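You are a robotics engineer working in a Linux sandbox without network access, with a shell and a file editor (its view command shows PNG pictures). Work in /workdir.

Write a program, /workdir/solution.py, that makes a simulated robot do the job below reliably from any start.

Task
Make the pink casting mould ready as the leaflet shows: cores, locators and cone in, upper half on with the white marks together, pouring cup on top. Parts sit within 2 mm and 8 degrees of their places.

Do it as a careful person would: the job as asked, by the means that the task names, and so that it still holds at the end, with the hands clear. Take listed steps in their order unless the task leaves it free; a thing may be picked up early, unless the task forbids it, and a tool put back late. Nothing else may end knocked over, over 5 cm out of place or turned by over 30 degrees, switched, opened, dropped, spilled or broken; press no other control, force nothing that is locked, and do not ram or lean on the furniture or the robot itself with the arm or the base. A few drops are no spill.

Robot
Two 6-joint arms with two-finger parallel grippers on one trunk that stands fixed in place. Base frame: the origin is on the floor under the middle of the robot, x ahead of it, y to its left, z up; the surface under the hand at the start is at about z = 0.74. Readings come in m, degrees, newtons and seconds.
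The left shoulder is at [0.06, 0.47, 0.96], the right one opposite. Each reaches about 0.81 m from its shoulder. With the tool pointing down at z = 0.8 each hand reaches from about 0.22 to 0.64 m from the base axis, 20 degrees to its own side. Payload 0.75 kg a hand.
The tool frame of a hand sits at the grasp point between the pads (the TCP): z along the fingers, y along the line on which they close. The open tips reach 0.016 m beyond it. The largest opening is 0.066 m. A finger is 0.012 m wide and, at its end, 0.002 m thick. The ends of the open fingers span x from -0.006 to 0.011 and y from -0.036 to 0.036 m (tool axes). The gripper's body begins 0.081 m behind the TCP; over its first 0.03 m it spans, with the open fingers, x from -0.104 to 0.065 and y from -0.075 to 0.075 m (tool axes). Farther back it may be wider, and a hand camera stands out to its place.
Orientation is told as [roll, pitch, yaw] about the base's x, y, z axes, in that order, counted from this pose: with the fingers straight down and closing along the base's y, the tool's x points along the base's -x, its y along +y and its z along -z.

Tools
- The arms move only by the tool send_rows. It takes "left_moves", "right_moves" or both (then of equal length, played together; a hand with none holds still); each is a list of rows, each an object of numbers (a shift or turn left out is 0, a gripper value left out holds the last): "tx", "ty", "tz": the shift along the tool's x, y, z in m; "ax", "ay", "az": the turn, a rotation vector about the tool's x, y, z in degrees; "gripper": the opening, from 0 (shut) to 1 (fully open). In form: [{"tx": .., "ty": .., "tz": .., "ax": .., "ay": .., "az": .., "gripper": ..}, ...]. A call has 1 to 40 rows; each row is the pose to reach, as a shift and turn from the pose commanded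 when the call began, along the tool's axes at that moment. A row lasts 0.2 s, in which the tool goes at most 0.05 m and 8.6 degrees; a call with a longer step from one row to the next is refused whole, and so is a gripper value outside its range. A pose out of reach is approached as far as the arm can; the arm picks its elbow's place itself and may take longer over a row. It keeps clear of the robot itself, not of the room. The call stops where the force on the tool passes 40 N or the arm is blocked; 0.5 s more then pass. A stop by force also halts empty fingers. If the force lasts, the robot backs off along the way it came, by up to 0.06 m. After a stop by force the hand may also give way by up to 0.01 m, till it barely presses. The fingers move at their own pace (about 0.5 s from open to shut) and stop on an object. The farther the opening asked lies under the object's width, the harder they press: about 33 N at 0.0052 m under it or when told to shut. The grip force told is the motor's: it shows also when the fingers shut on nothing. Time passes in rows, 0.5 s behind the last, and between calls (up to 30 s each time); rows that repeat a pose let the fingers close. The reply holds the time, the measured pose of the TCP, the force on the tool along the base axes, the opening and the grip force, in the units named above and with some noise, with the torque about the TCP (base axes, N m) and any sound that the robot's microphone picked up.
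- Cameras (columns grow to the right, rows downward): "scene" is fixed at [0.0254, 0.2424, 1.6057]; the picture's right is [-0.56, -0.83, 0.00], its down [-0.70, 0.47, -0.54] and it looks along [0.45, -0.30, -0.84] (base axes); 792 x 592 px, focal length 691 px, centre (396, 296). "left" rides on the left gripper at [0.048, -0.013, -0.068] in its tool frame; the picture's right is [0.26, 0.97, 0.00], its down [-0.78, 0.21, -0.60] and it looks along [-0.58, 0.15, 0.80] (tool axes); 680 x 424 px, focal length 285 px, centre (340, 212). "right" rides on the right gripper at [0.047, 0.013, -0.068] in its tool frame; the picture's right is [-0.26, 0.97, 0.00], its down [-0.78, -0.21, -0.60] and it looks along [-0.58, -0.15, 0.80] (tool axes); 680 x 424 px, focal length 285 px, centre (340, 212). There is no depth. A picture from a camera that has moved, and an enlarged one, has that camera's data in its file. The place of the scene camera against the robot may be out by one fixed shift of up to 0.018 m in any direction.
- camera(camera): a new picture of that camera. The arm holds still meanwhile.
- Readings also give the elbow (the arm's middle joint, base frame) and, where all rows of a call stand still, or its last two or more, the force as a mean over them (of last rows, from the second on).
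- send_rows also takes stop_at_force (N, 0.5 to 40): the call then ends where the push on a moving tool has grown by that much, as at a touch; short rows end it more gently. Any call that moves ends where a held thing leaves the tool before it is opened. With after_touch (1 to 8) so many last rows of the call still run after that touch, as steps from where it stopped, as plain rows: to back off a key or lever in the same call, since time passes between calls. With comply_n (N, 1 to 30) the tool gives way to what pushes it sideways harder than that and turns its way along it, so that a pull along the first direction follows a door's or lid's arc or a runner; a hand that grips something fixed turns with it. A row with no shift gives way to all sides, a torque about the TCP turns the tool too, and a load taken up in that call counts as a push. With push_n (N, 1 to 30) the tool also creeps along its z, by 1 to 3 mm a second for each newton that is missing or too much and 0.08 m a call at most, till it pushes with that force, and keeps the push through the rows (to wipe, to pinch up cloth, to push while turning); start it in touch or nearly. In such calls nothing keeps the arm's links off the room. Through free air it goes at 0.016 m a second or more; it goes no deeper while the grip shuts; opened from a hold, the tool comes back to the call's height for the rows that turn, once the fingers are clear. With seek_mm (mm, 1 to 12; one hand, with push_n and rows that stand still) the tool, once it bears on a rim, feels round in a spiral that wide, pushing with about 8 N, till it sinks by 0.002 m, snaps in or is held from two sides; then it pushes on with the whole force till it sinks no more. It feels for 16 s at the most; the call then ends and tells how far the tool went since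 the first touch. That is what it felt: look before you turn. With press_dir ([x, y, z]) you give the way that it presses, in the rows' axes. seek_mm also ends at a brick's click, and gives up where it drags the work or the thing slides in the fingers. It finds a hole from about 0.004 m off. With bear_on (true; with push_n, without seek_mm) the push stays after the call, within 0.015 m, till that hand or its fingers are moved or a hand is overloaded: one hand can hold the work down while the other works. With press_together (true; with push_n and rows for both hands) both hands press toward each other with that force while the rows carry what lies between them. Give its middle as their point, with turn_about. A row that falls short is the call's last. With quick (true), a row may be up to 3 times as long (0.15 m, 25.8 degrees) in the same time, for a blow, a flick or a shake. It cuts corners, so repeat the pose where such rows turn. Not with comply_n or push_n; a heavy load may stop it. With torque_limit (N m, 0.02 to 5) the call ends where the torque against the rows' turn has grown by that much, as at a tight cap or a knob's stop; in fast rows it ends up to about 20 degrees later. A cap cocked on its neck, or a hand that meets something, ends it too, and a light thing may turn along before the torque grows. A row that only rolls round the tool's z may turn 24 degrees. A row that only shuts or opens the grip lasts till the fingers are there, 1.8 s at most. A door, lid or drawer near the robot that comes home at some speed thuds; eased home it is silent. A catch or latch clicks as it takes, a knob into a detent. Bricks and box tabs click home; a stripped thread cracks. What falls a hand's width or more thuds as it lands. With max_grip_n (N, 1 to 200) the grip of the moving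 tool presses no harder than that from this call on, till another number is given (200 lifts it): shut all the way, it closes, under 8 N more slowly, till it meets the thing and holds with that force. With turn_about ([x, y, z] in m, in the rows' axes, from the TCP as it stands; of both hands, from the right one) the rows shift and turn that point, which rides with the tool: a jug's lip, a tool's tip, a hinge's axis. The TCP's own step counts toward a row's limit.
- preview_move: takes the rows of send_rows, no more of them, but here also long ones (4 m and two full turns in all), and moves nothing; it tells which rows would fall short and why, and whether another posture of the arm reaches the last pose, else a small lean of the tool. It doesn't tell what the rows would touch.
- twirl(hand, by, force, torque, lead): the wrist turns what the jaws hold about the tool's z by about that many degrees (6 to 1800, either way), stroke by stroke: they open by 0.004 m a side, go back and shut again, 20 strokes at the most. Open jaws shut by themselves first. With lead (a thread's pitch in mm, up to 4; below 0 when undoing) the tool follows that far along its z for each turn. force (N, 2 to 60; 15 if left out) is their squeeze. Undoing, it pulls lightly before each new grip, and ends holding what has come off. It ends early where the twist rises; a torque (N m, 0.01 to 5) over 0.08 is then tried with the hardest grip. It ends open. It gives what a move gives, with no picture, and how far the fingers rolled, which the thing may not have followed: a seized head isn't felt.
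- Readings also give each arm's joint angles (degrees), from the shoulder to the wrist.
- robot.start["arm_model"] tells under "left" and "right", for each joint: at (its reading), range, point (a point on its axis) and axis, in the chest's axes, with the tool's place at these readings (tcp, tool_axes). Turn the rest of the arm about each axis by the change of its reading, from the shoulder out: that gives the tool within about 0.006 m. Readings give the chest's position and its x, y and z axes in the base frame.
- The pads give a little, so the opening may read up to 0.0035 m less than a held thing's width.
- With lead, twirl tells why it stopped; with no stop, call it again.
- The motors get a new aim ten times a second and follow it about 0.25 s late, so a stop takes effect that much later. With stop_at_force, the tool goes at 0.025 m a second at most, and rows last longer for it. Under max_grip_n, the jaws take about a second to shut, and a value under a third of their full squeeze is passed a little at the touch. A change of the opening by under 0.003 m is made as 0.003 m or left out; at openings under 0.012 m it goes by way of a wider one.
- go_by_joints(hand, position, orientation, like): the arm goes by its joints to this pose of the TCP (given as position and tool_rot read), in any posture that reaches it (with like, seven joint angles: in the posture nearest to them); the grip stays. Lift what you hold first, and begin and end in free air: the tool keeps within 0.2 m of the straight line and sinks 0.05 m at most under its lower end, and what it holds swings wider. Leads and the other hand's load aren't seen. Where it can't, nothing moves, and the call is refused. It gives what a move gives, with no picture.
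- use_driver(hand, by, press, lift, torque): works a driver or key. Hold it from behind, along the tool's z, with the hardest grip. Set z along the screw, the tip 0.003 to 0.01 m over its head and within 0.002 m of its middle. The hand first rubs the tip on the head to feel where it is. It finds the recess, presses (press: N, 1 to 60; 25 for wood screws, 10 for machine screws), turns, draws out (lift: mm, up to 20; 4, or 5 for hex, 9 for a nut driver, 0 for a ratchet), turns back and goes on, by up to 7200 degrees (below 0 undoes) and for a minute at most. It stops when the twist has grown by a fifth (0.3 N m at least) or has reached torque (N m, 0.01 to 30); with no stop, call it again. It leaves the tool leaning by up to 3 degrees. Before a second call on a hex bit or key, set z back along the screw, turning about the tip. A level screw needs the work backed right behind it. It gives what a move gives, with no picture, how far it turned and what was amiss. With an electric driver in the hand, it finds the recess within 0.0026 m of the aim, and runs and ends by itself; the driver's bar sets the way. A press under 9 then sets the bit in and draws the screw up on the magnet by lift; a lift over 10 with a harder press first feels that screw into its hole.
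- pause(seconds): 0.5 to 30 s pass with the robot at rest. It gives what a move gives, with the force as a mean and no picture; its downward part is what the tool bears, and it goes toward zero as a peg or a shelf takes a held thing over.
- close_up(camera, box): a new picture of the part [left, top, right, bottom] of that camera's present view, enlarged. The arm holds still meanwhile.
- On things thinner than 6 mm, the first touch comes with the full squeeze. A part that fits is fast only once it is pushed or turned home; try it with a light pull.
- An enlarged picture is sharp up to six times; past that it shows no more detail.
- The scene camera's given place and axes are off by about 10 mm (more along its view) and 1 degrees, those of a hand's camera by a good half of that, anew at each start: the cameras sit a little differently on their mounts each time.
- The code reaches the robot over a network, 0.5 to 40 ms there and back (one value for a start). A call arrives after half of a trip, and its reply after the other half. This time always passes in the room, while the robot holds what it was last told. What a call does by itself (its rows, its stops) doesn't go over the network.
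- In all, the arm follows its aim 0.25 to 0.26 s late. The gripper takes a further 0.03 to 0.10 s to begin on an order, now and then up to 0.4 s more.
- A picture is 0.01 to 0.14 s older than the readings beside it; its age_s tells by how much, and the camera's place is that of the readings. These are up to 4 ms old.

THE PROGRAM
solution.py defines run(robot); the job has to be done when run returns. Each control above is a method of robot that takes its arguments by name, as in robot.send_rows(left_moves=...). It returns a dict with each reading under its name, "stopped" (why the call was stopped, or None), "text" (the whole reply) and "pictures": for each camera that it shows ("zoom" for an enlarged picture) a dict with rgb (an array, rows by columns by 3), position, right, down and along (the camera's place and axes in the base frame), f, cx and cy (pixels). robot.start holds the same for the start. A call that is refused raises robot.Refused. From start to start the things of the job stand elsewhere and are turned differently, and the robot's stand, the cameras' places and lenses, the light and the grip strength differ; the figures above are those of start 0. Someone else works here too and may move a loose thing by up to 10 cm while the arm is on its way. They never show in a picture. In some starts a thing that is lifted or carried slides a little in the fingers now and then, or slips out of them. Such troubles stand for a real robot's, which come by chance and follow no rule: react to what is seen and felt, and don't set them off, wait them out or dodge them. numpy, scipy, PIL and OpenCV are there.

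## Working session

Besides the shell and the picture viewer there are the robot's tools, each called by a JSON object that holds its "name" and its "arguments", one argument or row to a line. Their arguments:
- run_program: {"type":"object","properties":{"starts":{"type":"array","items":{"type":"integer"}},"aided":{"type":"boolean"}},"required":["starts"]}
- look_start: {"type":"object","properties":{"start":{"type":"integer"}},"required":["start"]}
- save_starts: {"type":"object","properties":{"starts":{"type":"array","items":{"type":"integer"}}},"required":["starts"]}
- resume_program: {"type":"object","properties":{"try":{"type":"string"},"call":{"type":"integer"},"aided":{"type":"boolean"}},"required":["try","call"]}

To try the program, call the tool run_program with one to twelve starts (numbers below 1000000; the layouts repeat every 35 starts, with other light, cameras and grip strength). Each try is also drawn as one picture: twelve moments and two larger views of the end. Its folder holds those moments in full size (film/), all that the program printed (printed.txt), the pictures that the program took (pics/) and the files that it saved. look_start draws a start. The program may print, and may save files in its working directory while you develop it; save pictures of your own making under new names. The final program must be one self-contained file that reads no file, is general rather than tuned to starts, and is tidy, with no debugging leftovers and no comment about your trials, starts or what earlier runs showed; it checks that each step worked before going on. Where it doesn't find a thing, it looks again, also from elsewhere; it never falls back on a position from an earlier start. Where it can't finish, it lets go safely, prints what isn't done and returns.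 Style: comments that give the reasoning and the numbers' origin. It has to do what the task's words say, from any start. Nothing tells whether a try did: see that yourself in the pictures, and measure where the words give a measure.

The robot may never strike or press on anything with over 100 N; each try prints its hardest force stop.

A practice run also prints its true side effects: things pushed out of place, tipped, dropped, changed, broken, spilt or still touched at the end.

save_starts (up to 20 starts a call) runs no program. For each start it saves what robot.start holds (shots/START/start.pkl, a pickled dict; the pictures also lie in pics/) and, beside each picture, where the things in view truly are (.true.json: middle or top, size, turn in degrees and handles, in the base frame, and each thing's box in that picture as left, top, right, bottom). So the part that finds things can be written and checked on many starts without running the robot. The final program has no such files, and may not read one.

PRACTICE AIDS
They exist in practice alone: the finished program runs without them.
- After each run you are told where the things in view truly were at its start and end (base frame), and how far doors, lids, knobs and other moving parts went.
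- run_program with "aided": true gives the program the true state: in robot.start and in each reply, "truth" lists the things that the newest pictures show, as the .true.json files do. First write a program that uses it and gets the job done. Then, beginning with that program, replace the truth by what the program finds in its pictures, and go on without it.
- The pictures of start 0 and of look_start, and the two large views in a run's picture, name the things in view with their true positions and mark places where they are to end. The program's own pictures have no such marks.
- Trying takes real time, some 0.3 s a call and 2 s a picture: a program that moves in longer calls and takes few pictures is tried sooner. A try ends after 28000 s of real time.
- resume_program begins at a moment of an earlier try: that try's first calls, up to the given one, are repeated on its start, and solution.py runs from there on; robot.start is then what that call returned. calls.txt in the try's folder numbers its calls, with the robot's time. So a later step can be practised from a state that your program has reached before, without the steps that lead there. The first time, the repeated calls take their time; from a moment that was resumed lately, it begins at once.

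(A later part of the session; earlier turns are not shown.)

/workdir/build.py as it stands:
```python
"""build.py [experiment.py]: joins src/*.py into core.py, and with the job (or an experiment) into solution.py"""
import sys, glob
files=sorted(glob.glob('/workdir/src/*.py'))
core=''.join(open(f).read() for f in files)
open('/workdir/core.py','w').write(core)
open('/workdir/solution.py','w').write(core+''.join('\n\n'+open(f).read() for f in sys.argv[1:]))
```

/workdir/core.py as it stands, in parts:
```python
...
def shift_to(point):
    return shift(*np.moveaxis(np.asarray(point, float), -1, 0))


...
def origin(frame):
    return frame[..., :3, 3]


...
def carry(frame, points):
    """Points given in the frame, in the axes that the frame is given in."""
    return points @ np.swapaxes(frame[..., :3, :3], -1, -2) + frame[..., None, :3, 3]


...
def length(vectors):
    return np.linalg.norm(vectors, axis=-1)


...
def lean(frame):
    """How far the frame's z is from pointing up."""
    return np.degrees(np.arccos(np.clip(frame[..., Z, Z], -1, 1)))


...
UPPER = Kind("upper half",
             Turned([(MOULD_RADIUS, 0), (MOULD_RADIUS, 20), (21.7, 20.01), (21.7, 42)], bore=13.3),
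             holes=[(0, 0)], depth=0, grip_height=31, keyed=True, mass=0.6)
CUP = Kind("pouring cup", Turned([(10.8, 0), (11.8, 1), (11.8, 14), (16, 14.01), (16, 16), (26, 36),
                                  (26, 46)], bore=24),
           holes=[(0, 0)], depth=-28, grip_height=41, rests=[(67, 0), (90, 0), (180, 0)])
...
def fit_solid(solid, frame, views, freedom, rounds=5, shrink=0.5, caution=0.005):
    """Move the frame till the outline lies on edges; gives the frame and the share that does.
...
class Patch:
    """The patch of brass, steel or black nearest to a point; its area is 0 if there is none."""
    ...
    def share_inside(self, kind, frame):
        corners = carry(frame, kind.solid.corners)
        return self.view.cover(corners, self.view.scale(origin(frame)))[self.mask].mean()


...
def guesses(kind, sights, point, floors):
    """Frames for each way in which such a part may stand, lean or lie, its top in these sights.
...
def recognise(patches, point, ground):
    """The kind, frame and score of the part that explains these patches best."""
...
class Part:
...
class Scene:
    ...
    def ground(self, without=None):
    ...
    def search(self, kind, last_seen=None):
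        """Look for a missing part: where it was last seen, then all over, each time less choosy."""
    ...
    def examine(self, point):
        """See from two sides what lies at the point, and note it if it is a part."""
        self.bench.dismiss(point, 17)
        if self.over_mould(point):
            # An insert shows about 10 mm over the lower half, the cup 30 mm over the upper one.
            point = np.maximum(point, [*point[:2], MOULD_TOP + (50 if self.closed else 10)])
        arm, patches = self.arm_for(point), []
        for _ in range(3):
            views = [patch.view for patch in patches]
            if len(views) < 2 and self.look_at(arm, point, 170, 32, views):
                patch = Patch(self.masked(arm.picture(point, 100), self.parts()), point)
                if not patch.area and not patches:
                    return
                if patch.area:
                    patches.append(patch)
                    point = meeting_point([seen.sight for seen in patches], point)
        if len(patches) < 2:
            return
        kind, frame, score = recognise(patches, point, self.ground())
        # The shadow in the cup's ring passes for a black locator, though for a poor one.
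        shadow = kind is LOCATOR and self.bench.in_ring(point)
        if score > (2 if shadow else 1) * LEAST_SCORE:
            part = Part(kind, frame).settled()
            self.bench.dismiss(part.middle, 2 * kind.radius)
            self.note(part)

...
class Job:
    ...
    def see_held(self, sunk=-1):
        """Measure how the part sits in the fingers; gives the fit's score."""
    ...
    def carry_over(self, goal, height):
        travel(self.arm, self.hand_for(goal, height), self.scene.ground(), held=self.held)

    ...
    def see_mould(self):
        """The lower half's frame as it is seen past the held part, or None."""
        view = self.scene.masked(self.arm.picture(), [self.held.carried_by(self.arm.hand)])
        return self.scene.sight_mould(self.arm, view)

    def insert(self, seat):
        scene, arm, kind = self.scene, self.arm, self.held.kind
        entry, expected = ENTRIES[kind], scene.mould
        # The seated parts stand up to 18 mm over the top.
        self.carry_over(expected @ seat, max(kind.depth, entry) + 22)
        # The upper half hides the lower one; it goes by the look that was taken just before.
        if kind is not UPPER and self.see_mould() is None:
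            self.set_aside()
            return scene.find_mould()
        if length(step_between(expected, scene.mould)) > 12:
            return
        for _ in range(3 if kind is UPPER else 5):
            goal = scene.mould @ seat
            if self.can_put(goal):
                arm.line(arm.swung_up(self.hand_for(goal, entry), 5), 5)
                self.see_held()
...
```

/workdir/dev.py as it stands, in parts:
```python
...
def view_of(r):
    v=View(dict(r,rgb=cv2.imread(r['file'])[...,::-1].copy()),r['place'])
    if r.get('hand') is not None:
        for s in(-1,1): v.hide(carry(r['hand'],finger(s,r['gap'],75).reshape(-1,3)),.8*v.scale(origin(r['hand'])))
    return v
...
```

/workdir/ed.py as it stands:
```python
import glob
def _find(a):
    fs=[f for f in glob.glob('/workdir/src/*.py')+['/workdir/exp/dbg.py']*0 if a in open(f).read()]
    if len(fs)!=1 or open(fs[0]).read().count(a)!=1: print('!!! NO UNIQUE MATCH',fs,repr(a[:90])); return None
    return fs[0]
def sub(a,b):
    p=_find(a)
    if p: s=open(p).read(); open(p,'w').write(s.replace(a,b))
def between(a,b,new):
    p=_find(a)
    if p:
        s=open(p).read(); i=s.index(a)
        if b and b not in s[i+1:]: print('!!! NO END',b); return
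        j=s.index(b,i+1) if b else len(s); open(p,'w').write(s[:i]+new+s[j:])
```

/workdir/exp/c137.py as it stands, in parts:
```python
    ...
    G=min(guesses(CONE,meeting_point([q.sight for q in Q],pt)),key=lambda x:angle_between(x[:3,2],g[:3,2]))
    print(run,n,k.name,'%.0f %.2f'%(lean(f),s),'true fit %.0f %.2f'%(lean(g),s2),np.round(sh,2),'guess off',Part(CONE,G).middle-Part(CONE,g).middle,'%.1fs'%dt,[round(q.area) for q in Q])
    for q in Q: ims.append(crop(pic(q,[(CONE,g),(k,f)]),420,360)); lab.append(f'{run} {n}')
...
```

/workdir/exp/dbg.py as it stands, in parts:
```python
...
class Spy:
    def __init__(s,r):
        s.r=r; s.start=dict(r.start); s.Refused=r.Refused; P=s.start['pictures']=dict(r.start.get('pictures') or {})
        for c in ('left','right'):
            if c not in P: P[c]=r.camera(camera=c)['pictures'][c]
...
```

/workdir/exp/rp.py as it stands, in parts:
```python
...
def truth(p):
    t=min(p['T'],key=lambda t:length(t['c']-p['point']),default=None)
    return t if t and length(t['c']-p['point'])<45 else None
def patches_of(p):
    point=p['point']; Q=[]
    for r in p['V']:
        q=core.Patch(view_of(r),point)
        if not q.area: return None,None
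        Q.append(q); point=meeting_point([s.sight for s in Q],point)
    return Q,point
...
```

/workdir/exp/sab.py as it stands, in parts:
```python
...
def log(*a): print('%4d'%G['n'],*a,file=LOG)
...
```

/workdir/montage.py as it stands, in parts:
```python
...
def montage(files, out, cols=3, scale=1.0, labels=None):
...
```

```bash
cd /workdir && cat src/c_wparts.py; cat show.py | head -40
```

```text
# ---------------------------------------------------------------------------
# Recognising a part from close by
# ---------------------------------------------------------------------------

UNSEEN, WOOD, PINK, BRASS, DARK, GREY, WHITE, OTHER = range(8)
# Log brightness, log red over green and log green over blue of the bench's wood.
USUAL_WOOD = np.array([4.75, 0.18, 0.35])


def colours(view):
    """The colour class of each pixel, taken relative to the wood, which cancels a colour cast."""
    rgb = blurred(view.rgb.astype(np.float32), 0.8)
    red, green, blue = np.moveaxis(np.log(rgb + 6), -1, 0)
    tones = np.dstack([green, red - green, green - blue])
    woody = (abs(tones - USUAL_WOOD) < [0.8, 0.1, 0.15]).all(-1) & (view.free > 0)
    wood = np.median(tones[woody], 0) if woody.mean() > 0.03 else USUAL_WOOD
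    light, redder, yellower = np.moveaxis(tones - wood, -1, 0)
    neutral = (abs(redder + 0.13) < 0.13) & (abs(yellower + 0.3) < 0.18)
    classes = {UNSEEN: view.free == 0, PINK: pinkness(rgb) > 0,
               BRASS: (yellower > 0.25) & (redder > -0.12), DARK: light < -1.2 + 0.5 * neutral,
               GREY: neutral & (light < 0), WHITE: neutral,
               WOOD: (abs(redder) < 0.11) & (abs(yellower) < 0.25)}
    return np.select(list(classes.values()), list(classes), OTHER).astype(np.uint8)


def shrunk(mask, pixels):
    return cv2.distanceTransform(mask.astype(np.uint8), cv2.DIST_L2, 5) > pixels


def grown(mask, pixels):
    return ~shrunk(~mask, pixels)


def opened(mask, pixels):
    """The mask without what is thinner than twice that."""
    return grown(shrunk(mask, pixels), pixels)


class Patch:
    """The patch of brass, steel or black nearest to a point; its area is 0 if there is none."""

    def __init__(self, view, point):
        labels, scale, self.view, self.area = colours(view), view.scale(point), view, 0.0
        pixel, nearest = view.pixels(point), 22 * scale
        near = view.cover(point[None], 44 * scale) > 0
        for family in ([BRASS], [DARK, GREY, WHITE]):
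            mask = opened(np.isin(labels, family) & near, 1.2 * scale).astype(np.uint8)
            count, numbers, stats, middles = cv2.connectedComponentsWithStats(mask)
            for number in range(1, count):
                area = stats[number, cv2.CC_STAT_AREA] / scale**2
                distance = length(middles[number] - pixel) - 0.25 * np.sqrt(area) * scale
                if area > 35 and distance < nearest:
                    nearest, self.area, self.mask = distance, area, numbers == number
                    self.sight = view, view.rays(middles[number])
        if self.area:
            self.shares = np.bincount(labels[self.mask], minlength=8) / self.mask.sum()

    def kinds(self):
        """What it may be. The limits are wide, as polished sides take on the wood's colour."""
        dark = self.shares[DARK]
        if self.shares[BRASS]:
            return [DROP]
        fitting = {LOCATOR: self.area < 450 and dark > 0.15, ROUND: self.area < 450 and dark < 0.5,
                   CONE: 150 < self.area < 900 and dark < 0.5, CUP: self.area > 600}
        return [kind for kind in fitting if fitting[kind]]

    def share_inside(self, kind, frame):
        corners = carry(frame, kind.solid.corners)
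        return self.view.cover(corners, self.view.scale(origin(frame)))[self.mask].mean()


def meeting_point(sights, point):
    """Where these (view, ray) pairs meet; along a single ray it stays near the point."""
    across = [np.eye(3) - np.outer(ray, ray) for _, ray in sights]
    pull = sum(part @ (view.eye - point) for part, (view, _) in zip(across, sights))
    return point + np.linalg.solve(sum(across) + 0.01 * np.eye(3), pull)


def guesses(kind, sights, point, floors):
    """Frames for each way in which such a part may stand, lean or lie, its top in these sights.

    Where they meet tells its height only to 20 mm or so, as each view shows another side of it.
    So it is also tried at the heights at which it would rest on these floors.
    """
    for tip, spin in [*kind.rests, (35, 0)]:
        yaws = np.arange(0, 180 if kind.two_ended and tip == 90 else 360, 22.5)
        for yaw in yaws if tip % 180 or kind.keyed else [0.0]:
            frame = kind.resting(np.zeros(3), yaw, tip, spin)
            corners = carry(frame, kind.solid.corners)
            top = corners[corners[:, Z] > (0 if kind is DROP else 0.55) * corners[:, Z].max() - 1]
            top = (top.min(0) + top.max(0)) / 2
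            yield shift_to(point - top) @ frame
            for floor in floors:
                seen = [view.on_plane(view.pixels(view.eye + 100 * ray), floor + top[Z])
                        for view, ray in sights]
                yield shift_to(np.mean(seen, 0) - top) @ frame


def recognise(patches, point, ground):
    """The kind, frame and score of the part that explains these patches best."""
    views, sights = [patch.view for patch in patches], [patch.sight for patch in patches]
    point = meeting_point(sights, point)
    floors = np.unique(ground.at(point + 8 * level(np.arange(0, 360, 90.0))).clip(max=MOULD_TOP))

    def fit(kind, frame, *search):
        frame, score = fit_solid(kind.solid, frame, views, *search)
        score *= np.mean([patch.share_inside(kind, frame) for patch in patches])
        # Leaning on something is rarer than resting, which decides between like outlines.
        return kind, frame, score * (1 if kind.rest_of(frame) is not None else 0.9)

    def merit(found):
        """A cone on its tip has the outline of an upright one that floats 10 mm over the ground."""
        kind, frame, score = found
        afloat = abs(ground.clearance(frame, kind.solid.corners))
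        return score * np.interp(afloat, [2, 12], [1, 0.8])

    best = []
    for kind in {kind for patch in patches for kind in patch.kinds()}:
        wide = 5 if kind is CUP else 2.5
        fits = [fit(kind, frame, np.diag([wide, wide, wide, 6, 6, 6]), 2)
                for frame in guesses(kind, sights, point, floors)]
        for _, frame, _ in sorted(fits, key=merit)[-6:]:
            best.append(fit(kind, frame, np.diag([1, 1, 1, 5, 5, 5.0]), 6, 0.6))
    return max(best, key=merit, default=(None, None, 0.0))


def spread_of(sideways, height, tilt, turn=0.0):
    """A freedom for fit_solid along and about the base's axes."""
    sizes = np.array([sideways, sideways, height, tilt, tilt, turn], float)
    return np.diag(sizes)[sizes > 0]


def turned_to_mark(views, frame):
    """The upper half's frame turned so that its x points at the white mark; None if not seen."""
    flat = flat_grid(90, 0.5)
    band = (length(flat) > 72) & (length(flat) < MOULD_RADIUS - 1.5)
    for view in views:
        image, shown = from_above(view, frame @ shift(z=MOULD_THICKNESS), 90, 0.5)
        green = image[..., 1].astype(float)
        if not (band & shown).any():
            continue
        bright = green > 1.3 * np.median(green[band & shown])
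        white = band & shown & bright & (pinkness(image) < -0.1)
        # The mark is a triangle of 100 mm2, that is 400 of these cells. As a finger may hide some
        # of it, a triangle of points is turned till most of them lie on white and few on pink.
        if 150 < white.sum() < 700:
            turns = heading(np.median(flat[white], 0)) + np.arange(-8, 8, 0.1)
            shares = np.array([(a, b, 12 - a - b) for a in range(13) for b in range(13 - a)])
            points = carry(about(Z, turns), (shares + 1 / 3) / 13 @ WHITE_MARK)
            votes = (2 * white - band * shown).astype(np.float32)
            scores = sample(votes, (points[..., :2] + 90) / 0.5).mean(1)
            if scores.max() > 0.4:
                return frame @ about(Z, turns[scores > scores.max() - 0.03].mean())
    return None


def neck_pixel(view):
    """The steel ring on the upper half's neck, which shows as a hole of 1500 mm2 in the pink."""
    pink = (pinkness(blurred(view.rgb, 1)) > 0).astype(np.uint8)
    outlines, family = cv2.findContours(pink, cv2.RETR_CCOMP, cv2.CHAIN_APPROX_NONE)
    for number, outline in enumerate(outlines):
        if family[0, number, 3] >= 0 and len(outline) > 20:
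            flat = view.on_plane(outline[:, 0], MOULD_TOP + 30)[:, :2].astype(np.float32)
            area, radius = cv2.contourArea(flat), cv2.minEnclosingCircle(flat)[1]
            if 950 < area < 2300 and area > 0.65 * np.pi * radius**2:
                return outline[:, 0].mean(0)
    return None


def fit_aslant(solid, point, height, tilt, views):
    """The frame and score of a solid whose axis has this height at the point.

    It is tried upright, and leaning to all sides by the tilt and by twice that.
    """
    turns = [np.eye(4)] + [about(Z, yaw) @ about(Y, tip) @ about(Z, -yaw)
                           for yaw, tip in zip(*grid(np.arange(0, 360, 45.0), [tilt, 2 * tilt]))]
    fits = [fit_solid(solid, shift_to(point) @ turn @ shift(z=-height), views,
                      spread_of(2, 2, tilt / 3.5), 3) for turn in turns]
    frame, _ = max(fits, key=lambda fit: fit[1])
    return fit_solid(solid, frame, views, spread_of(1, 1.5, tilt / 7), 5, 0.6)
"""show.py run n1 n2 ... : pictures with their fits"""
from dev import *
import sys
KIND={k.name:k for k in LEAFLET_ORDER}
def recs(run): return {r['name']:r for r in load(run)['rec']}
def pic(r,g=.8):
    v=view_of(r); im=bgr(v,g)
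    for n,f in r['fits']: draw(im,v,KIND[n].solid,v.place@f)
    return im
if __name__=='__main__':
    R=recs(sys.argv[1]); N=[]
    for a in sys.argv[2:]:
        lo,hi=(a.split('-')*2)[:2]; N+=[n for n in R if int(lo)<=n<=int(hi)]
    c=2 if len(N)<=4 else 3 if len(N)<=9 else 4
    montage([pic(R[n]) for n in N],'v/m.png',c,{2:1,3:.8,4:.62}[c],[str(n) for n in N])
```

```bash
cd /workdir && ./py show.py 033_start113 85-89 548-552 555-559 && cat > /tmp/sw.py <<'EOF'
import glob,re
for f in sorted(glob.glob('/workdir/runs/0[23]*/log.txt')):
    kind=None; prev=''
    for l in open(f):
        m=re.search(r'PICK (upper half|pouring cup|\w+)',l)
        if m: kind=m.group(1)
        m=re.search(r'held [-\d. ]+ \[(.*?)\]',l)
        if m and kind=='upper half':
            v=[float(x) for x in m.group(1).split()]
            if max(map(abs,v[3:]))>4 or max(map(abs,v[:3]))>3: print(f.split('/')[3],l[:110].rstrip(),'|',prev[5:25].strip())
        prev=l
EOF
python /tmp/sw.py
```

```text
021_start58  489   held 0.75 0.75 0.75 [ 0.1 -0.1  4.1  0.2 -1.5 -2.5] gap 43.3 TRUE [0.  0.  0.5] t2 | carried [ 2.3  2.1
026_start62  482   held 0.73 0.74 0.73 [-1.2  0.3  4.2  0.2 -0.2  0.1] gap 42.9 TRUE [ 1.  -0.1 -0.3] t1 | carried [-2.2  3.9
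030_start81  565   held 0.25 0.74 0.74 [-0.7  0.1  7.1  0.   0.1 -2.6] gap 43.5 TRUE [-0.5  0.6  0.5] t1 | carried [-0.2  1.9
031_start94  551   held 0.59 0.74 0.75 [-2.6 -0.2  5.7 -0.  -1.1  1.1] gap 42.9 TRUE [-0.6 -0.7  0.1] t0 | swing from [1.2 1.
033_start117  577   held 0.41 0.76 0.75 [ 3.1 -0.3  1.7 -1.7 13.2  3.3] gap 43.2 TRUE [-0.7  1.1 -0.1] t15 | carried [ 1.8  3.
033_start119  561   held 0.75 0.75 0.75 [-0.9 -0.2  2.  -1.1  0.2  4.2] gap 43.2 TRUE [-0.1  0.1  0.1] t1 | carried [ 1.5  1.6
```

View /workdir/v/m.png

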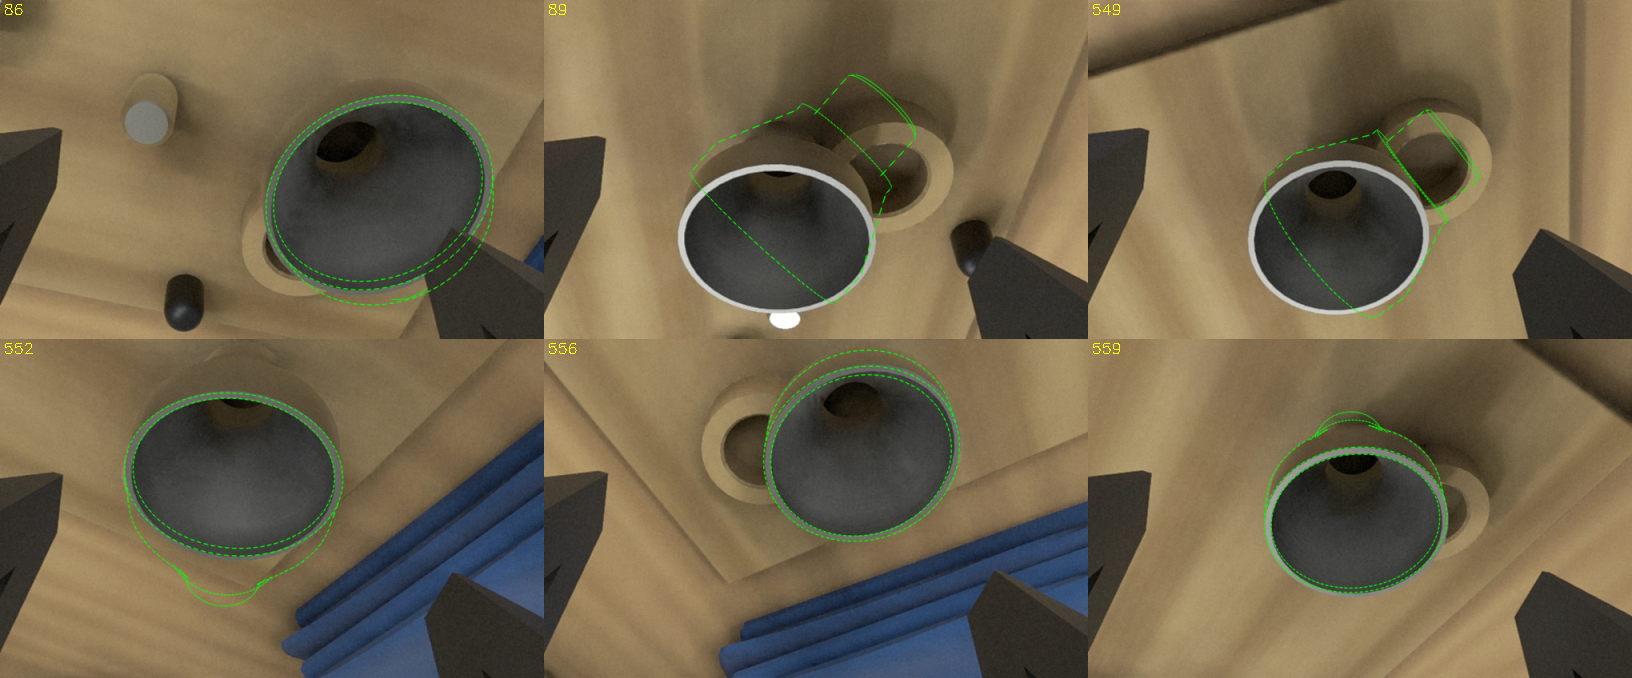

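```bash
cd /workdir && cat dev.py | head -60; ls exp | tr '\n' ' '; cat src/c_vision.py | sed -n 1,175p
```

```text
from core import *
import pickle, glob, time, os
from montage import montage
np.set_printoptions(precision=2,suppress=True,linewidth=200)
def draw(im,view,solid,frame,col=(0,255,0)):
    pts,sp=solid.outline(carry(inverse(frame),view.eye[None])[0])
    for p,s in zip(pts,sp):
        a,b=view.pixels(carry(frame,np.array([p-s*.3,p+s*.3])))
        if max(abs(a).max(),abs(b).max())<5000: cv2.line(im,tuple((a*16).astype(int)),tuple((b*16).astype(int)),col,1,cv2.LINE_AA,4)
    return im
def bgr(view,g=1): return (255*(view.rgb[...,::-1]/255.)**g).astype(np.uint8).copy()
def given_place(p):
    U,_,V=np.linalg.svd(np.array([p['right'],p['down'],p['along']]).T); return frame_of(np.array(p['position'])*1000,U@V)
def load(run):
    D=pickle.load(open(f'/workdir/runs/{run}/rec.pkl','rb'))
    for r in D['rec']: r['file']=f"/workdir/runs/{run}/x_{r['name']}.jpg"; r['run']=run
    return D
def view_of(r):
    v=View(dict(r,rgb=cv2.imread(r['file'])[...,::-1].copy()),r['place'])
    if r.get('hand') is not None:
        for s in(-1,1): v.hide(carry(r['hand'],finger(s,r['gap'],75).reshape(-1,3)),.8*v.scale(origin(r['hand'])))
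    return v
RUNS=[os.path.basename(d) for d in sorted(glob.glob('/workdir/runs/009_*')+glob.glob('/workdir/runs/010_*'))]
def pairs(name=None):
    out=[]
    for run in RUNS:
        R=[r for r in load(run)['rec'] if 'thing' in r]
        for a,b in zip(R[::2],R[1::2]):
            if 'tilt' in a['thing'] and a['thing']['name'] in ([name] if name else ('drop core','round core','domed locator','spreader cone','upper mould half','pouring cup')): out.append((a,b))
    return out
def crop(im,w=300,h=300): H,W=im.shape[:2]; return im[H//2-h//2:H//2+h//2,W//2-w//2:W//2+w//2]
def final_views(run,first='sm'):
    D=load(run); cal=Calibration(); cal.state=D['cal']; out=[]
    for r in D['rec']:
        if r['name'][0] in first:
            r['hand']=cal.hand(r['side'],r['angles']); r['place']=r['hand']@D['mounts'][r['side']]
            v=view_of(r); v.rec=r; out.append(v)
    return D,cal,out
an1.py an2.py an3.py an4.py arm_model.py aslant.py base.py bias.py c137.py cmd.py cock.py cock2.py conf.py dbg.py drag.py e1.py e2.py e3.py e4.py e5.py e6.py e7.py ev.py ev2.py ev_mid.pkl ev_old.pkl ev_top.pkl fin.py first.py flip.py ins1.py jm.py kin.py ld.py lift.py loc1.py look.py marks.py mc.py mid.out mk.py mk2.py mkpairs.py mv.py mv1.py mv2.py open.py pairs.pkl plate.py raw1.py raw2.py rec.py rp.py rs.py s19.py s7.py sab.py seat1.py short.py t_read.py tr.py tr58.py unused.py up1.py up2.py 

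# ---------------------------------------------------------------------------
# Pictures
# ---------------------------------------------------------------------------

def blurred(image, sigma):
    return cv2.GaussianBlur(image, (0, 0), sigma)


def sample(image, pixels, outside=0):
    pixels = np.asarray(pixels, np.float32)
    table = pixels.reshape(len(pixels), -1, 2)
    values = cv2.remap(image, table, None, cv2.INTER_LINEAR, borderValue=[outside] * 4)
    return values.reshape(pixels.shape[:-1] + image.shape[2:])


def correlation(a, b):
    return ((a - a.mean()) * (b - b.mean())).mean() / (a.std() * b.std() + 1e-9) if len(a) else 0.0


class View:
    """A picture and where it was taken from; the camera's axes are right, down and along."""

    def __init__(self, picture, place):
        self.rgb = picture["rgb"]
        self.focal = picture["f"]
        self.middle = np.array([picture["cx"], picture["cy"]]) - 0.5
        self.place = place
        self.free = np.ones(self.rgb.shape[:2], np.uint8)
        self.edge_maps = {}

    @property
    def eye(self):
        return origin(self.place)

    def pixels(self, points):
        seen = (points - self.eye) @ self.place[:3, :3]
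        return seen[..., :2] / np.maximum(seen[..., 2:], 1) * self.focal + self.middle

    def rays(self, pixels):
        slopes = (np.asarray(pixels) - self.middle) / self.focal
        return unit(np.concatenate([slopes, 1 + 0 * slopes[..., :1]], -1) @ self.place[:3, :3].T)

    def on_plane(self, pixels, height):
        rays = self.rays(pixels)
        return self.eye + rays * (height - self.eye[Z]) / np.minimum(rays[..., Z:], -1e-3)

    def scale(self, point):
        """Pixels to the millimetre at that point."""
        return self.focal / np.maximum((point - self.eye) @ self.place[:3, Z], 1)

    def cover(self, corners, margin=0):
        """Mask of the pixels that the hull of these points covers."""
        mask = np.zeros_like(self.free)
        hull = cv2.convexHull(np.clip(self.pixels(corners), -2e4, 2e4).round().astype(np.int32))
        cv2.fillConvexPoly(mask, hull, 1)
        if margin >= 1:
            cv2.polylines(mask, [hull], True, 1, 2 * int(margin))
        return mask

    def hide(self, corners, margin):
        self.free = self.free & 1 - self.cover(corners, margin)

    def from_within(self, frame):
        """The same view with its place given in that frame."""
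        view = copy.copy(self)
        view.place = inverse(frame) @ self.place
        return view

    def shows(self, points):
        return sample(self.free, self.pixels(points)) > 0

    def normals(self, points, spans):
        """Normals and lengths of small pieces of edge in the picture."""
        along = self.pixels(points + spans / 2) - self.pixels(points - spans / 2)
        return unit(np.stack([along[:, 1], -along[:, 0]], -1)), length(along)

    def slopes(self, points, normals, pivot):
        """How far each point goes along its normal for a nudge about the pivot, in pixels."""
        seen = (points - self.eye) @ self.place[:3, :3]
        inward = -(normals * seen[:, :2]).sum(1) / seen[:, 2]
        pull = (np.c_[normals, inward] * self.focal / seen[:, 2:]) @ self.place[:3, :3].T
        return np.c_[pull, np.radians(np.cross(points - pivot, pull))]

    def edges(self, width):
        """Edge direction as a double-angle vector, of about the same size for faint and strong
        edges, since polished steel mirrors the wood and hardly stands out from it."""
        if 0 not in self.edge_maps:
            shades = np.log(blurred(self.rgb.astype(np.float32), 1.1) + 20)
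            down, right = np.gradient(shades, axis=(0, 1))
            xx, yy, xy = (right * right).sum(2), (down * down).sum(2), (right * down).sum(2)
            around = blurred(xx + yy, 2.5) + 0.012**2
            self.edge_maps[0] = np.dstack([xx - yy, 2 * xy]) / around[..., None] / 2
        if width not in self.edge_maps:
            self.edge_maps[width] = blurred(self.edge_maps[0], width) * np.hypot(1, width / 1.2)
        return self.edge_maps[width]


# ---------------------------------------------------------------------------
# Fitting a solid to the edges in pictures
# ---------------------------------------------------------------------------

RANDOM_STEPS = np.random.default_rng(0).normal(size=(400, 6))


def edge_tables(solid, frame, views, pivot, reach):
    """For the outline's points: the edge strength along their normals, how a nudge moves
    them along that table, and their weights. `reach` is the search's width in mm."""
    tables, slopes, weights = [], [], []
    for view in views:
        points, spans = solid.outline(carry(inverse(frame), view.eye[None])[0])
        points, spans = carry(frame, points), spans @ frame[:3, :3].T
        shown = view.shows(points) if len(points) else []
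        if np.sum(shown) < 5:
            continue
        points, spans = points[shown], spans[shown]
        normals, sizes = view.normals(points, spans)
        scale = view.scale(pivot)
        pitch = max(reach * scale / 20, 0.3)
        line = view.pixels(points)[:, None] + np.arange(-20, 21)[:, None] * pitch * normals[:, None]
        width = 0 if pitch < 0.8 else 2 ** int(np.log2(pitch * 1.5))
        doubled = np.c_[normals[:, 0]**2 - normals[:, 1]**2, 2 * normals[:, 0] * normals[:, 1]]
        tables.append((sample(view.edges(width), line) * doubled[:, None]).sum(-1).clip(-0.2, 1))
        slopes.append(view.slopes(points, normals, pivot) / pitch)
        weights.append(sizes / scale)
    if not tables:
        return None
    return np.concatenate(tables), np.concatenate(slopes), np.concatenate(weights)


def fit_solid(solid, frame, views, freedom, rounds=5, shrink=0.5, caution=0.005):
    """Move the frame till the outline lies on edges; gives the frame and the share that does.

    Each row of `freedom` is a nudge, about the solid's middle, by which the frame may be off.
    Many nudges are tried at once, and the search then narrows around the best of them. Using up
    a row costs `caution` of the score, so the frame stays put in ways that the views don't show.
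    """
    middle = shift_to(solid.corners.mean(0))
    pose, spread, score = frame @ middle, np.asarray(freedom, float), 0.0
    size = length(solid.corners - origin(middle)).max()
    in_rows, gone = np.linalg.pinv(spread), np.zeros(6)
    for _ in range(rounds):
        reach = 2.5 * length(np.sqrt((spread**2).sum(0)) * np.repeat([0.7, size / 100], 3))
        found = edge_tables(solid, pose @ inverse(middle), views, origin(pose), reach)
        if found is None:
            return frame, 0.0
        tables, slopes, weights = found
        starts = np.arange(len(tables)) * 41
        best, width = np.zeros(6), spread
        for _ in range(3):
            steps = np.vstack([best, best + RANDOM_STEPS[:, :len(width)] @ width])
            places = (steps @ slopes.T + 20.5).clip(0, 40).astype(int) + starts
            scores = tables.ravel()[places] @ weights / weights.sum()
            order = np.argsort(caution * length((gone + steps) @ in_rows)**2 - scores)
            best, score = steps[order[0]], scores[order[0]]
            rivals = steps[order[:12]] - best
            _, sizes, axes = np.linalg.svd(np.vstack([rivals, width]) / 4, False)
            width = (sizes[:, None] * axes)[:len(spread)]
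        pose, spread, gone = nudged(pose, best), spread * shrink, gone + best
    return pose @ inverse(middle), score


# ---------------------------------------------------------------------------
# The lower half. Its frame lies in the middle of its top, with x towards the
# white mark. Its engraving gives the camera's place to about 0.1 mm.
# ---------------------------------------------------------------------------

WHITE_MARK = np.array([[77, -8, 0], [77, 8, 0], [89.5, 0, 0.0]])
QUARTERS = np.arange(0, 360, 90.0)
RIM, RECESS, RAY = range(3)


def engraving():
    """Dark discs (middle, radius) and grooves (start, end, width, kind) in the top."""
```

```bash
cd /workdir && cat exp/ev2.py; cat exp/mkpairs.py; sed -n 95,162p src/b_shapes.py; cat py
```

```text
from exp.rp import *
import sys
from collections import Counter
for mode in sys.argv[2:]:
  for pen in (0,float(sys.argv[1])):
    R=pickle.load(open(f'exp/ev_{mode}.pkl','rb')); C=Counter(); bad=[]
    for i,F,_ in R:
        p=P[i]; t=truth(p); key=(t['kind'][:5],int(round(t['tilt']/45))*45) if t else ('none',0)
        n,f,s,c=max(F,key=lambda x:x[2]*(1-pen*np.clip(abs(x[3])-2,0,10)),default=(None,None,0,0)); s*=1-pen*np.clip(abs(c)-2,0,10)
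        if s<=LEAST_SCORE: res='miss'
        else:
            k=KIND[n]; m=Part(k,f).middle; l=lean(f)
            ok=any(u['kind']==n and length(u['c']-m)<6 and (abs(l-u['tilt'])<15 or k.two_ended and abs(180-l-u['tilt'])<15) for u in p['T'])
            res='ok' if ok else 'WRONG'
        C[key,res]+=1
        if res=='WRONG' or res=='miss' and t: bad.append(f"{p['run']}/{p['n']} {key} {res} {n} l{0 if f is None else lean(f):.0f} {s:.2f} c{c:.0f}")
    print(mode,pen,' '.join(f"{k[0]}{k[1]}:{C[k,'ok']}/{C[k,'miss']}/{C[k,'WRONG']}" for k in sorted({k for k,_ in C})))
  if os.environ.get('V'): print('\n'.join(bad))
"""collect the examine pairs of the runs, with truth"""
from dev import *
import re,sys
KN={'drop core':'drop core','round core':'round core','domed locator':'locator','spreader cone':'cone','pouring cup':'pouring cup'}
out=[]
for d in sorted(sum([glob.glob('runs/%s_*'%a) for a in sys.argv[1:]],[])):
    run=os.path.basename(d)
    if not os.path.exists(d+'/rec.pkl'): continue
    R=load(run)['rec']; L=open(d+'/log.txt').read().split('\n'); ex=None
    off=np.zeros(3)
    for l in L:
        m=re.match(r' *(\d+) examine \[(.*)\]',l)
        if m: ex=(int(m[1]),np.array(m[2].split(),float))
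        m=re.match(r' *(\d+) +recognise (.*)',l)
        if m and ex:
            n=int(m[1]); V=[r for r in R if ex[0]<r['name']<=n]
            if len(V)!=2: continue
            T=[dict(kind=KN[t['name']],c=np.array(t['centre'])*1000,tilt=t['tilt']) for r in V for t in r['truth'] if t['name'] in KN]
            lo=[t for r in R if r['name']>=38 for t in r['truth'] if t['name']=='lower mould half' and (globals().__setitem__('rr',r) or 1)][:0]
            for r in R:
                t=[t for t in r['truth'] if t['name']=='lower mould half']
                if r['name']>=36 and t: off=origin(r['mould'])-np.array(t[0]['centre'])*1000-[0,0,10]; break
            for t in T: t['c']=t['c']+off
            out.append(dict(run=run,n=n,point=ex[1],V=[{k:v for k,v in r.items() if k not in('truth','fits')} for r in V],T=T,old=m[2]))
pickle.dump(out,open('exp/pairs.pkl','wb')); print(len(out))
from collections import Counter
c=Counter()
for p in out:
    t=min(p['T'],key=lambda t:length(t['c']-p['point']),default=None)
    c[(t['kind'],int(round(t['tilt']/10))*10) if t and length(t['c']-p['point'])<45 else None]+=1
print(sorted(c.items(),key=str))


# Each hole by its distance from the lower half's middle and its bearing from the white mark.
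ROUND_HOLES = [(56.0, bearing) for bearing in (0, 90, 180, 270)]
DROP_HOLES = [(52.0, bearing) for bearing in (45, 135, 225, 315)]
LOCATOR_HOLES = [(77.0, bearing) for bearing in (20, 160, 250)]
# A drop core has a faceted round back and a blunt tip, which points at the middle when seated.
DROP_SECTION = np.vstack([6.53 * level(np.arange(-120, 121, 40.0)),
                          [[-11.5, 0.8, 0], [-11.5, -0.8, 0]]])


class Kind:
    """A kind of part: its shape, where it goes, and how it can rest and be held.

    seats: its places in the lower half's frame. grip_height: where the fingers take it, high
    enough to leave them over the hole. rests: the (lean, spin) pairs in which it may lie still.
    keyed: its heading matters. two_ended: both ends are alike. mass: in kg, where it matters.
    """

    def __init__(self, name, solid, holes, depth, grip_height, rests=(), keyed=False,
                 two_ended=False, mass=0.0):
        self.name, self.solid, self.depth, self.mass = name, solid, depth, mass
        self.seats = [about(Z, float(bearing)) @ shift(out, 0, -depth) for out, bearing in holes]
        self.rests, self.keyed, self.two_ended = [(0, 0), *rests], keyed, two_ended
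        self.grip_height = grip_height
        self.height = solid.corners[:, Z].max()
        self.radius = length(solid.corners[:, :2]).max()
        self.middle = np.array([0, 0, self.height / 2])
        self.blocks = [solid.corners]

    def flipped(self, frame):
        return frame @ shift(z=self.height) @ about(X, 180.0)

    def rest_of(self, frame, within=6):
        """The lean of the resting pose that the frame is near to, or None."""
        tips = [tip for tip, _ in self.rests] + [180] * self.two_ended
        nearest = min(tips, key=lambda tip: abs(tip - lean(frame)))
        return nearest if abs(nearest - lean(frame)) < within else None

    def resting(self, point, yaw, tip, spin=0.0):
        """The frame of such a part, tipped over and spun, that rests on this point."""
        turned = about(Z, yaw) @ about(Y, tip) @ about(Z, spin) @ shift_to(-self.middle)
        lowest = carry(turned, self.solid.corners)[..., Z].min(-1)
        return shift_to(point) @ shift(z=-lowest) @ turned


DOME = [(6.95 * np.cos(angle), 13 + 6.95 * np.sin(angle))
        for angle in np.radians([0, 18, 36, 54, 72, 86])]
CONE = Kind("cone", Turned([(12, 0), (13, 1), (13, 13.9), (2, 24)]),
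            holes=[(0, 0)], depth=6, grip_height=12.5, rests=[(90, 0), (137, 0), (180, 0)])
DROP = Kind("drop core", Solid([DROP_SECTION * size + [0, 0, height]
                                for size, height in ((0.8, 0), (1, 2.1), (1, 19.9), (0.8, 22))]),
            holes=DROP_HOLES, depth=10, grip_height=17, keyed=True, two_ended=True,
            rests=[(90, spin) for spin in (20, -20, 60, -60, 100, -100, 120.6, -120.6)])
ROUND = Kind("round core", Turned([(5.6, 0), (7, 2.3), (7, 19.7), (5.6, 22)]),
             holes=ROUND_HOLES, depth=10, grip_height=17, rests=[(90, 0)], two_ended=True)
LOCATOR = Kind("locator", Turned([(6, 0), (6.95, 1), *DOME]),
               holes=LOCATOR_HOLES, depth=6, grip_height=12.3, rests=[(90, 0)])
UPPER = Kind("upper half",
             Turned([(MOULD_RADIUS, 0), (MOULD_RADIUS, 20), (21.7, 20.01), (21.7, 42)], bore=13.3),
             holes=[(0, 0)], depth=0, grip_height=31, keyed=True, mass=0.6)
CUP = Kind("pouring cup", Turned([(10.8, 0), (11.8, 1), (11.8, 14), (16, 14.01), (16, 16), (26, 36),
                                  (26, 46)], bore=24),
           holes=[(0, 0)], depth=-28, grip_height=41, rests=[(67, 0), (90, 0), (180, 0)])
DISC = Turned([(MOULD_RADIUS, 0), (MOULD_RADIUS, MOULD_THICKNESS)])
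UPPER.blocks = [DISC.corners, UPPER.solid.corners[UPPER.solid.corners[:, Z] > MOULD_THICKNESS]]
INSERTS = [CONE, DROP, ROUND, LOCATOR]
LEAFLET_ORDER = [*INSERTS, UPPER, CUP]
#!/bin/bash
cd /workdir; PYTHONPATH=/workdir:$PYTHONPATH exec python "$@"
```

```bash
cd /workdir && cat exp/rp.py; ./py exp/mkpairs.py 026 027 028 029 030 031 033 2>&1 | cut -c1-600; cat > exp/cup.py <<'EOF'
from exp.rp import *
for i,p in enumerate(P):
    t=truth(p)
    if t and t['kind']=='pouring cup':
        V=[view_of(r) for r in p['V']]
        m=re.search(r'lean (\d+) ([\d.]+)',p['old'])
        if m and (abs(int(m[1])-t['tilt'])>12 or float(m[2])<0.4): print(i,p['run'],p['n'],p['old'][:80])
EOF
sed -i '1a import re' exp/cup.py; ./py exp/cup.py
```

```text
from dev import *
import core
P=pickle.load(open('exp/pairs.pkl','rb'))
KIND={k.name:k for k in LEAFLET_ORDER}
def get(run,n): return next(p for p in P if p['run']==run and p['n']==n)
def truth(p):
    t=min(p['T'],key=lambda t:length(t['c']-p['point']),default=None)
    return t if t and length(t['c']-p['point'])<45 else None
def patches_of(p):
    point=p['point']; Q=[]
    for r in p['V']:
        q=core.Patch(view_of(r),point)
        if not q.area: return None,None
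        Q.append(q); point=meeting_point([s.sight for s in Q],point)
    return Q,point
def pic(q,fits):
    im=bgr(q.view,.8); c,_=cv2.findContours(q.mask.astype(np.uint8),cv2.RETR_LIST,cv2.CHAIN_APPROX_NONE); cv2.drawContours(im,c,-1,(255,0,0),1)
    for (k,f),col in zip(fits,[(0,255,0),(0,0,255)]): draw(im,q.view,k.solid,f,col)
    return im
1028
[(('cone', 0), 34), (('cone', 10), 1), (('cone', 140), 24), (('cone', 30), 11), (('cone', 40), 5), (('drop core', 0), 237), (('drop core', 10), 4), (('drop core', 180), 2), (('drop core', 90), 62), (('locator', 0), 182), (('locator', 10), 4), (('locator', 20), 3), (('locator', 60), 1), (('locator', 90), 15), (('pouring cup', 0), 64), (('pouring cup', 70), 5), (('round core', 0), 243), (('round core', 90), 22), (None, 109)]
282 029_start64 116 locator [478. 203. 772.] lean 88 0.15 TRUE [  53.8 -104.1   -9.5] t0
496 030_start78 93 pouring cup [454. 221. 783.] lean 60 0.28 TRUE [-13.  -11.2  -7.6] t0
693 031_start88 394 locator [481. 206. 769.] lean 89 0.44 TRUE [ 49.5 -64.7  -6.6] t0
860 033_start113 89 pouring cup [453. 222. 784.] lean 64 0.36 TRUE [-11.3 -12.8  -9.3] t0
872 033_start113 552 pouring cup [459. 217. 795.] lean 85 0.32 TRUE [-17.   -8.1 -19.6] t0
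994 033_start121 116 pouring cup [658. 146. 758.] lean 67 0.35 TRUE [-1.6  1.1  1.8] t67
```

```bash
cd /workdir && cat > exp/cup2.py <<'EOF'
from exp.rp import *
ims=[]
for i in (496,860,872):
    p=P[i]; t=truth(p); Q,point=patches_of(p); V=[q.view for q in Q]; S=[q.sight for q in Q]
    f0=shift_to(t['c']-CUP.middle)
    f,s=fit_solid(CUP.solid,f0,V,np.diag([1,1,1,5,5,5.]),6,.6)
    print(i,'point',point-t['c'],'true-start score %.2f'%s,[round(q.share_inside(CUP,f),2) for q in Q],[round(q.area) for q in Q],origin(f)-origin(f0),lean(f))
    for g in guesses(CUP,S,point,[752.]):
        if lean(g)<1:
            f1,s1=fit_solid(CUP.solid,g,V,np.diag([5,5,5,6,6,6.]),2)
            f2,s2=fit_solid(CUP.solid,f1,V,np.diag([1,1,1,5,5,5.]),6,.6)
            print('   guess',origin(g)-origin(f0),'->',origin(f1)-origin(f0),'%.0f %.2f'%(lean(f1),s1),origin(f2)-origin(f0),'%.0f %.2f'%(lean(f2),s2))
    ims+=[pic(q,[(CUP,f)]) for q in Q]
montage(ims,'v/m.png',3,.7,[str(i) for i in range(len(ims))])
EOF
./py exp/cup2.py
```

```text
496 point [ 15.26   9.98 -18.21] true-start score 0.50 [np.float64(1.0), np.float64(0.12)] [2138, 98] [-0.3   0.43  1.96] 0.32611911678246513
   guess [ 15.26   9.98 -36.21] -> [ 20.75  13.11 -24.83] 11 0.33 [ 23.61  14.27 -23.48] 16 0.24
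   guess [ 5.81 15.15  0.  ] -> [-0.69  2.72  1.05] 3 0.64 [-1.62  2.19  1.23] 2 0.48
860 point [ 14.48   9.76 -17.49] true-start score 0.50 [np.float64(1.0), np.float64(0.16)] [1974, 95] [-0.14 -0.88  1.23] 0.4990690190321456
   guess [ 14.48   9.76 -35.49] -> [ 18.44  16.3  -21.9 ] 13 0.32 [ 17.38  18.24 -21.24] 15 0.25
   guess [ 5.37 13.32  0.  ] -> [-1.3   1.7   1.35] 2 0.66 [-1.45  2.23  1.33] 3 0.49
872 point [18.42 14.01 -6.81] true-start score 0.56 [np.float64(0.01), np.float64(1.0)] [45, 2385] [0.13 0.06 2.22] 0.5444192146465723
   guess [ 18.42  14.01 -24.81] -> [ 21.55  11.37 -18.99] 5 0.28 [ 20.98   9.27 -18.29] 10 0.23
   guess [ 8.82 14.59  0.  ] -> [-0.13  1.97  2.06] 2 0.68 [0.06 0.06 2.3 ] 1 0.56
```

```bash
cd /workdir && cat > /tmp/e2.py <<'EOF'
import sys; sys.path.insert(0,'/workdir')
from ed import *
sub('''    def __init__(self, view, point):
        labels,''','''    def __init__(self, view, point, least_area=35):
        labels,''')
sub('''if area > 35 and distance < nearest:''','''if area > least_area and distance < nearest:''')
sub('''        kind, frame, score = recognise(patches, point, self.ground())
''','''        small, large = sorted(patches, key=lambda patch: patch.area)
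        # No part looks six times as large from another side; one view has settled on a shadow.
        if small.area < large.area / 6:
            again = Patch(small.view, point, large.area / 6)
            patches = [large, again if again.area else small]
        kind, frame, score = recognise(patches, point, self.ground())
''')
EOF
python /tmp/e2.py; python build.py exp/dbg.py; cat > exp/cup3.py <<'EOF'
from exp.rp import *
class Gd:
    def at(s,p): return np.array([740.,752.])
    def clearance(s,f,c):
        z=carry(f,c)[:,2].min(); return min(z-740,z-752,key=abs)
for i,p in enumerate(P):
    Q,point=patches_of(p)
    if Q is None: continue
    small,large=sorted(Q,key=lambda q:q.area)
    if small.area<large.area/6:
        t=truth(p); again=core.Patch(small.view,point,large.area/6)
        s='%d %s/%d %s areas %d %d -> %d | old %s'%(i,p['run'],p['n'],t and (t['kind'],t['tilt']),small.area,large.area,again.area,p['old'][:48])
        if again.area:
            k,f,sc=recognise([large,again],point,Gd())
            if k: 
                m=Part(k,f).middle; u=min((u for u in p['T'] if u['kind']==k.name),key=lambda u:length(u['c']-m),default=None)
                s+=' | new %s lean %.0f %.2f err %s'%(k.name,lean(f),sc,u and round(length(u['c']-m),1))
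        print(s,flush=True)
EOF
timeout 560 ./py exp/cup3.py
```

```text
75 026_start50/158 None areas 204 4175 -> 1851 | old pouring cup [ 195. -212.  798.] lean 90 0.11 TRU | new pouring cup lean 91 0.11 err 537.0
89 026_start57/108 ('pouring cup', 0) areas 62 2057 -> 1597 | old pouring cup [487. 162. 776.] lean 1 0.61 TRUE [- | new pouring cup lean 1 0.61 err 1.7
178 026_start61/105 ('pouring cup', 0) areas 55 2571 -> 1757 | old pouring cup [475. 208. 774.] lean 0 0.61 TRUE [  | new pouring cup lean 0 0.61 err 1.0
282 029_start64/116 ('pouring cup', 0) areas 161 1402 -> 0 | old locator [478. 203. 772.] lean 88 0.15 TRUE [  53
367 029_start69/480 ('round core', 0) areas 122 2056 -> 0 | old round core [471. 212. 762.] lean 1 0.73 TRUE [ 2
468 030_start76/104 ('pouring cup', 0) areas 49 2341 -> 1747 | old pouring cup [464. 221. 775.] lean 1 0.59 TRUE [- | new pouring cup lean 1 0.58 err 0.4
496 030_start78/93 ('pouring cup', 0) areas 98 2137 -> 1153 | old pouring cup [454. 221. 783.] lean 60 0.28 TRUE [ | new pouring cup lean 0 0.54 err 2.9
860 033_start113/89 ('pouring cup', 0) areas 95 1973 -> 1259 | old pouring cup [453. 222. 784.] lean 64 0.36 TRUE [ | new pouring cup lean 1 0.50 err 1.6
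872 033_start113/552 ('pouring cup', 0) areas 44 2384 -> 1479 | old pouring cup [459. 217. 795.] lean 85 0.32 TRUE [ | new pouring cup lean 2 0.56 err 2.7
878 033_start114/102 ('pouring cup', 0) areas 55 1854 -> 1592 | old pouring cup [372. 183. 775.] lean 1 0.49 TRUE [1 | new pouring cup lean 1 0.49 err 1.4
```

```bash
cd /workdir && cat > /tmp/e3.py <<'EOF'
import sys; sys.path.insert(0,'/workdir')
from ed import *
sub('''        # The seated parts stand up to 18 mm over the top.
        self.carry_over(expected @ seat, max(kind.depth, entry) + 22)
        # The upper half hides the lower one; it goes by the look that was taken just before.
        if kind is not UPPER and self.see_mould() is None:
''','''        # The seated parts stand up to 18 mm over the top, and the upper half's rim dips by 24 mm
        # if it swings 15 degrees in the fingers.
        self.carry_over(expected @ seat, 42 if kind is UPPER else max(kind.depth, entry) + 22)
        if kind is UPPER:
            # It hides the lower half, so it goes by the look that was taken just before.
            self.see_held()
        elif self.see_mould() is None:
''')
EOF
python /tmp/e3.py; python build.py exp/dbg.py; sed -n '/^def travel/,$p' src/e_space.py; awk '$1>=328 && $1<=340' runs/033_start120/log.txt | cut -c1-260
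```

```text
def travel(arm, hand, ground, gap=None, held=None):
    """Go to a pose by the joints, which avoids the wrist's singularity, lifted where needed."""
    goal = arm.angles_for(hand)
    points = np.concatenate([hand_points(arm.gap), hand_points(arm.gap if gap is None else gap)])
    if held is not None:
        points = np.concatenate([points, held.skin])
    # On its way the hand strays sideways by up to 5 mm, and sags by up to half of the 18 mm kept.
    strays = np.r_[np.eye(3), -np.eye(3)] * [5, 5, 0]
    points = np.concatenate([points + stray for stray in strays])
    step = step_between(arm.hand, hand)
    count = int(max(length(step[:3]) / 8, abs(goal - arm.angles).max() / 2)) + 2
    hands = arm.calibration.hand(arm.side, np.linspace(arm.angles, goal, count))
    # A ramp of 8 mm a step on both sides of each lift keeps the way smooth.
    apart = abs(np.arange(count) - np.arange(count)[:, None])
    lifts = (18 - ground.clearance(hands, points) - 8 * (apart - 1).clip(0)).max(1)
    lifted = shift(z=np.where(lifts > 2, lifts, 0)) @ hands
    kept = np.r_[np.arange(1, count - 1)[::3 if held is None else 2], count - 1]
    rise = arm.straight(hands[0], lifted[0], 30) if lifts[0] > 2 else []
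    descent = arm.straight(lifted[-1], hand, 20) if lifts[-1] > 2 else []
    arm.follow(np.array([*rise, *arm.angles_for(lifted[kept]), *descent]), gap)
    # Friction explains a degree at most. More means that the robot has altered the command.
    if abs(arm.angles - goal).max() > 2.5:
        arm.restate_aim()


def viewpoints(arm, target, distance, ground):
    """Poses that show the target just ahead of the fingertips: hands, sight lines and costs."""
    yaws, pitches = grid(np.arange(0, 360, 15.0), np.arange(-30, 61, 10.0))
    hands = hand_frame(np.zeros(3), yaws, pitches)
    sights = hands[:, :3, :3] @ unit([8, 0, 0] - origin(arm.mount))
    hands = shift_to(target - distance * sights - hands[:, :3, :3] @ origin(arm.mount)) @ hands
    angles = arm.angles_for(hands)
    costs = strain(angles) + abs(angles - arm.angles).max(1) / 200
    room = np.min([ground.clearance(shift(x, y) @ hands, hand_points(WIDEST_GAP))
                   for x, y in ((8, 0), (-8, 0), (0, 8), (0, -8))], 0)
    # Nearer than 230 mm to its shoulder's axis the hand may meet the arm's own base.
    fingers_and_wrist = carry(hands, np.array([[0, 0, 0], [0, 0, -WRIST_TO_TCP]]))
    out = length((fingers_and_wrist - SHOULDERS[arm.side])[..., :2]).min(1)
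    return hands, sights, np.where((room > 12) & (out > 230), costs, np.inf)
 330   settle [-3.2  2.8 -0.7] -> [ 0.9 -0.5  0.5 -0.   0.1 -0.4] 3
 332   gap 20.8
 333   held 0.91 0.91 0.91 [ 0.2  0.  -0.3 -0.  -3.4  0. ] gap 20.8 TRUE [-0.7  0.5 -1.1] t90
 335 restate left [-0.1 -1.8  0.3  3.   0.1 -2.7]
 336   carried [-0.4 -0.7  1.5 -0.1  0.1 -0.1] tq 5.1
 337   held 0.82 0.78 0.77 [ 0.1 -0.1 -0.2 -0.  -0.8  0. ] gap 20.8 TRUE [-0.1 -1.1  1.3] t90
 337 SET DOWN drop core [340. 140. 758.] lean 90 tilt 36
```

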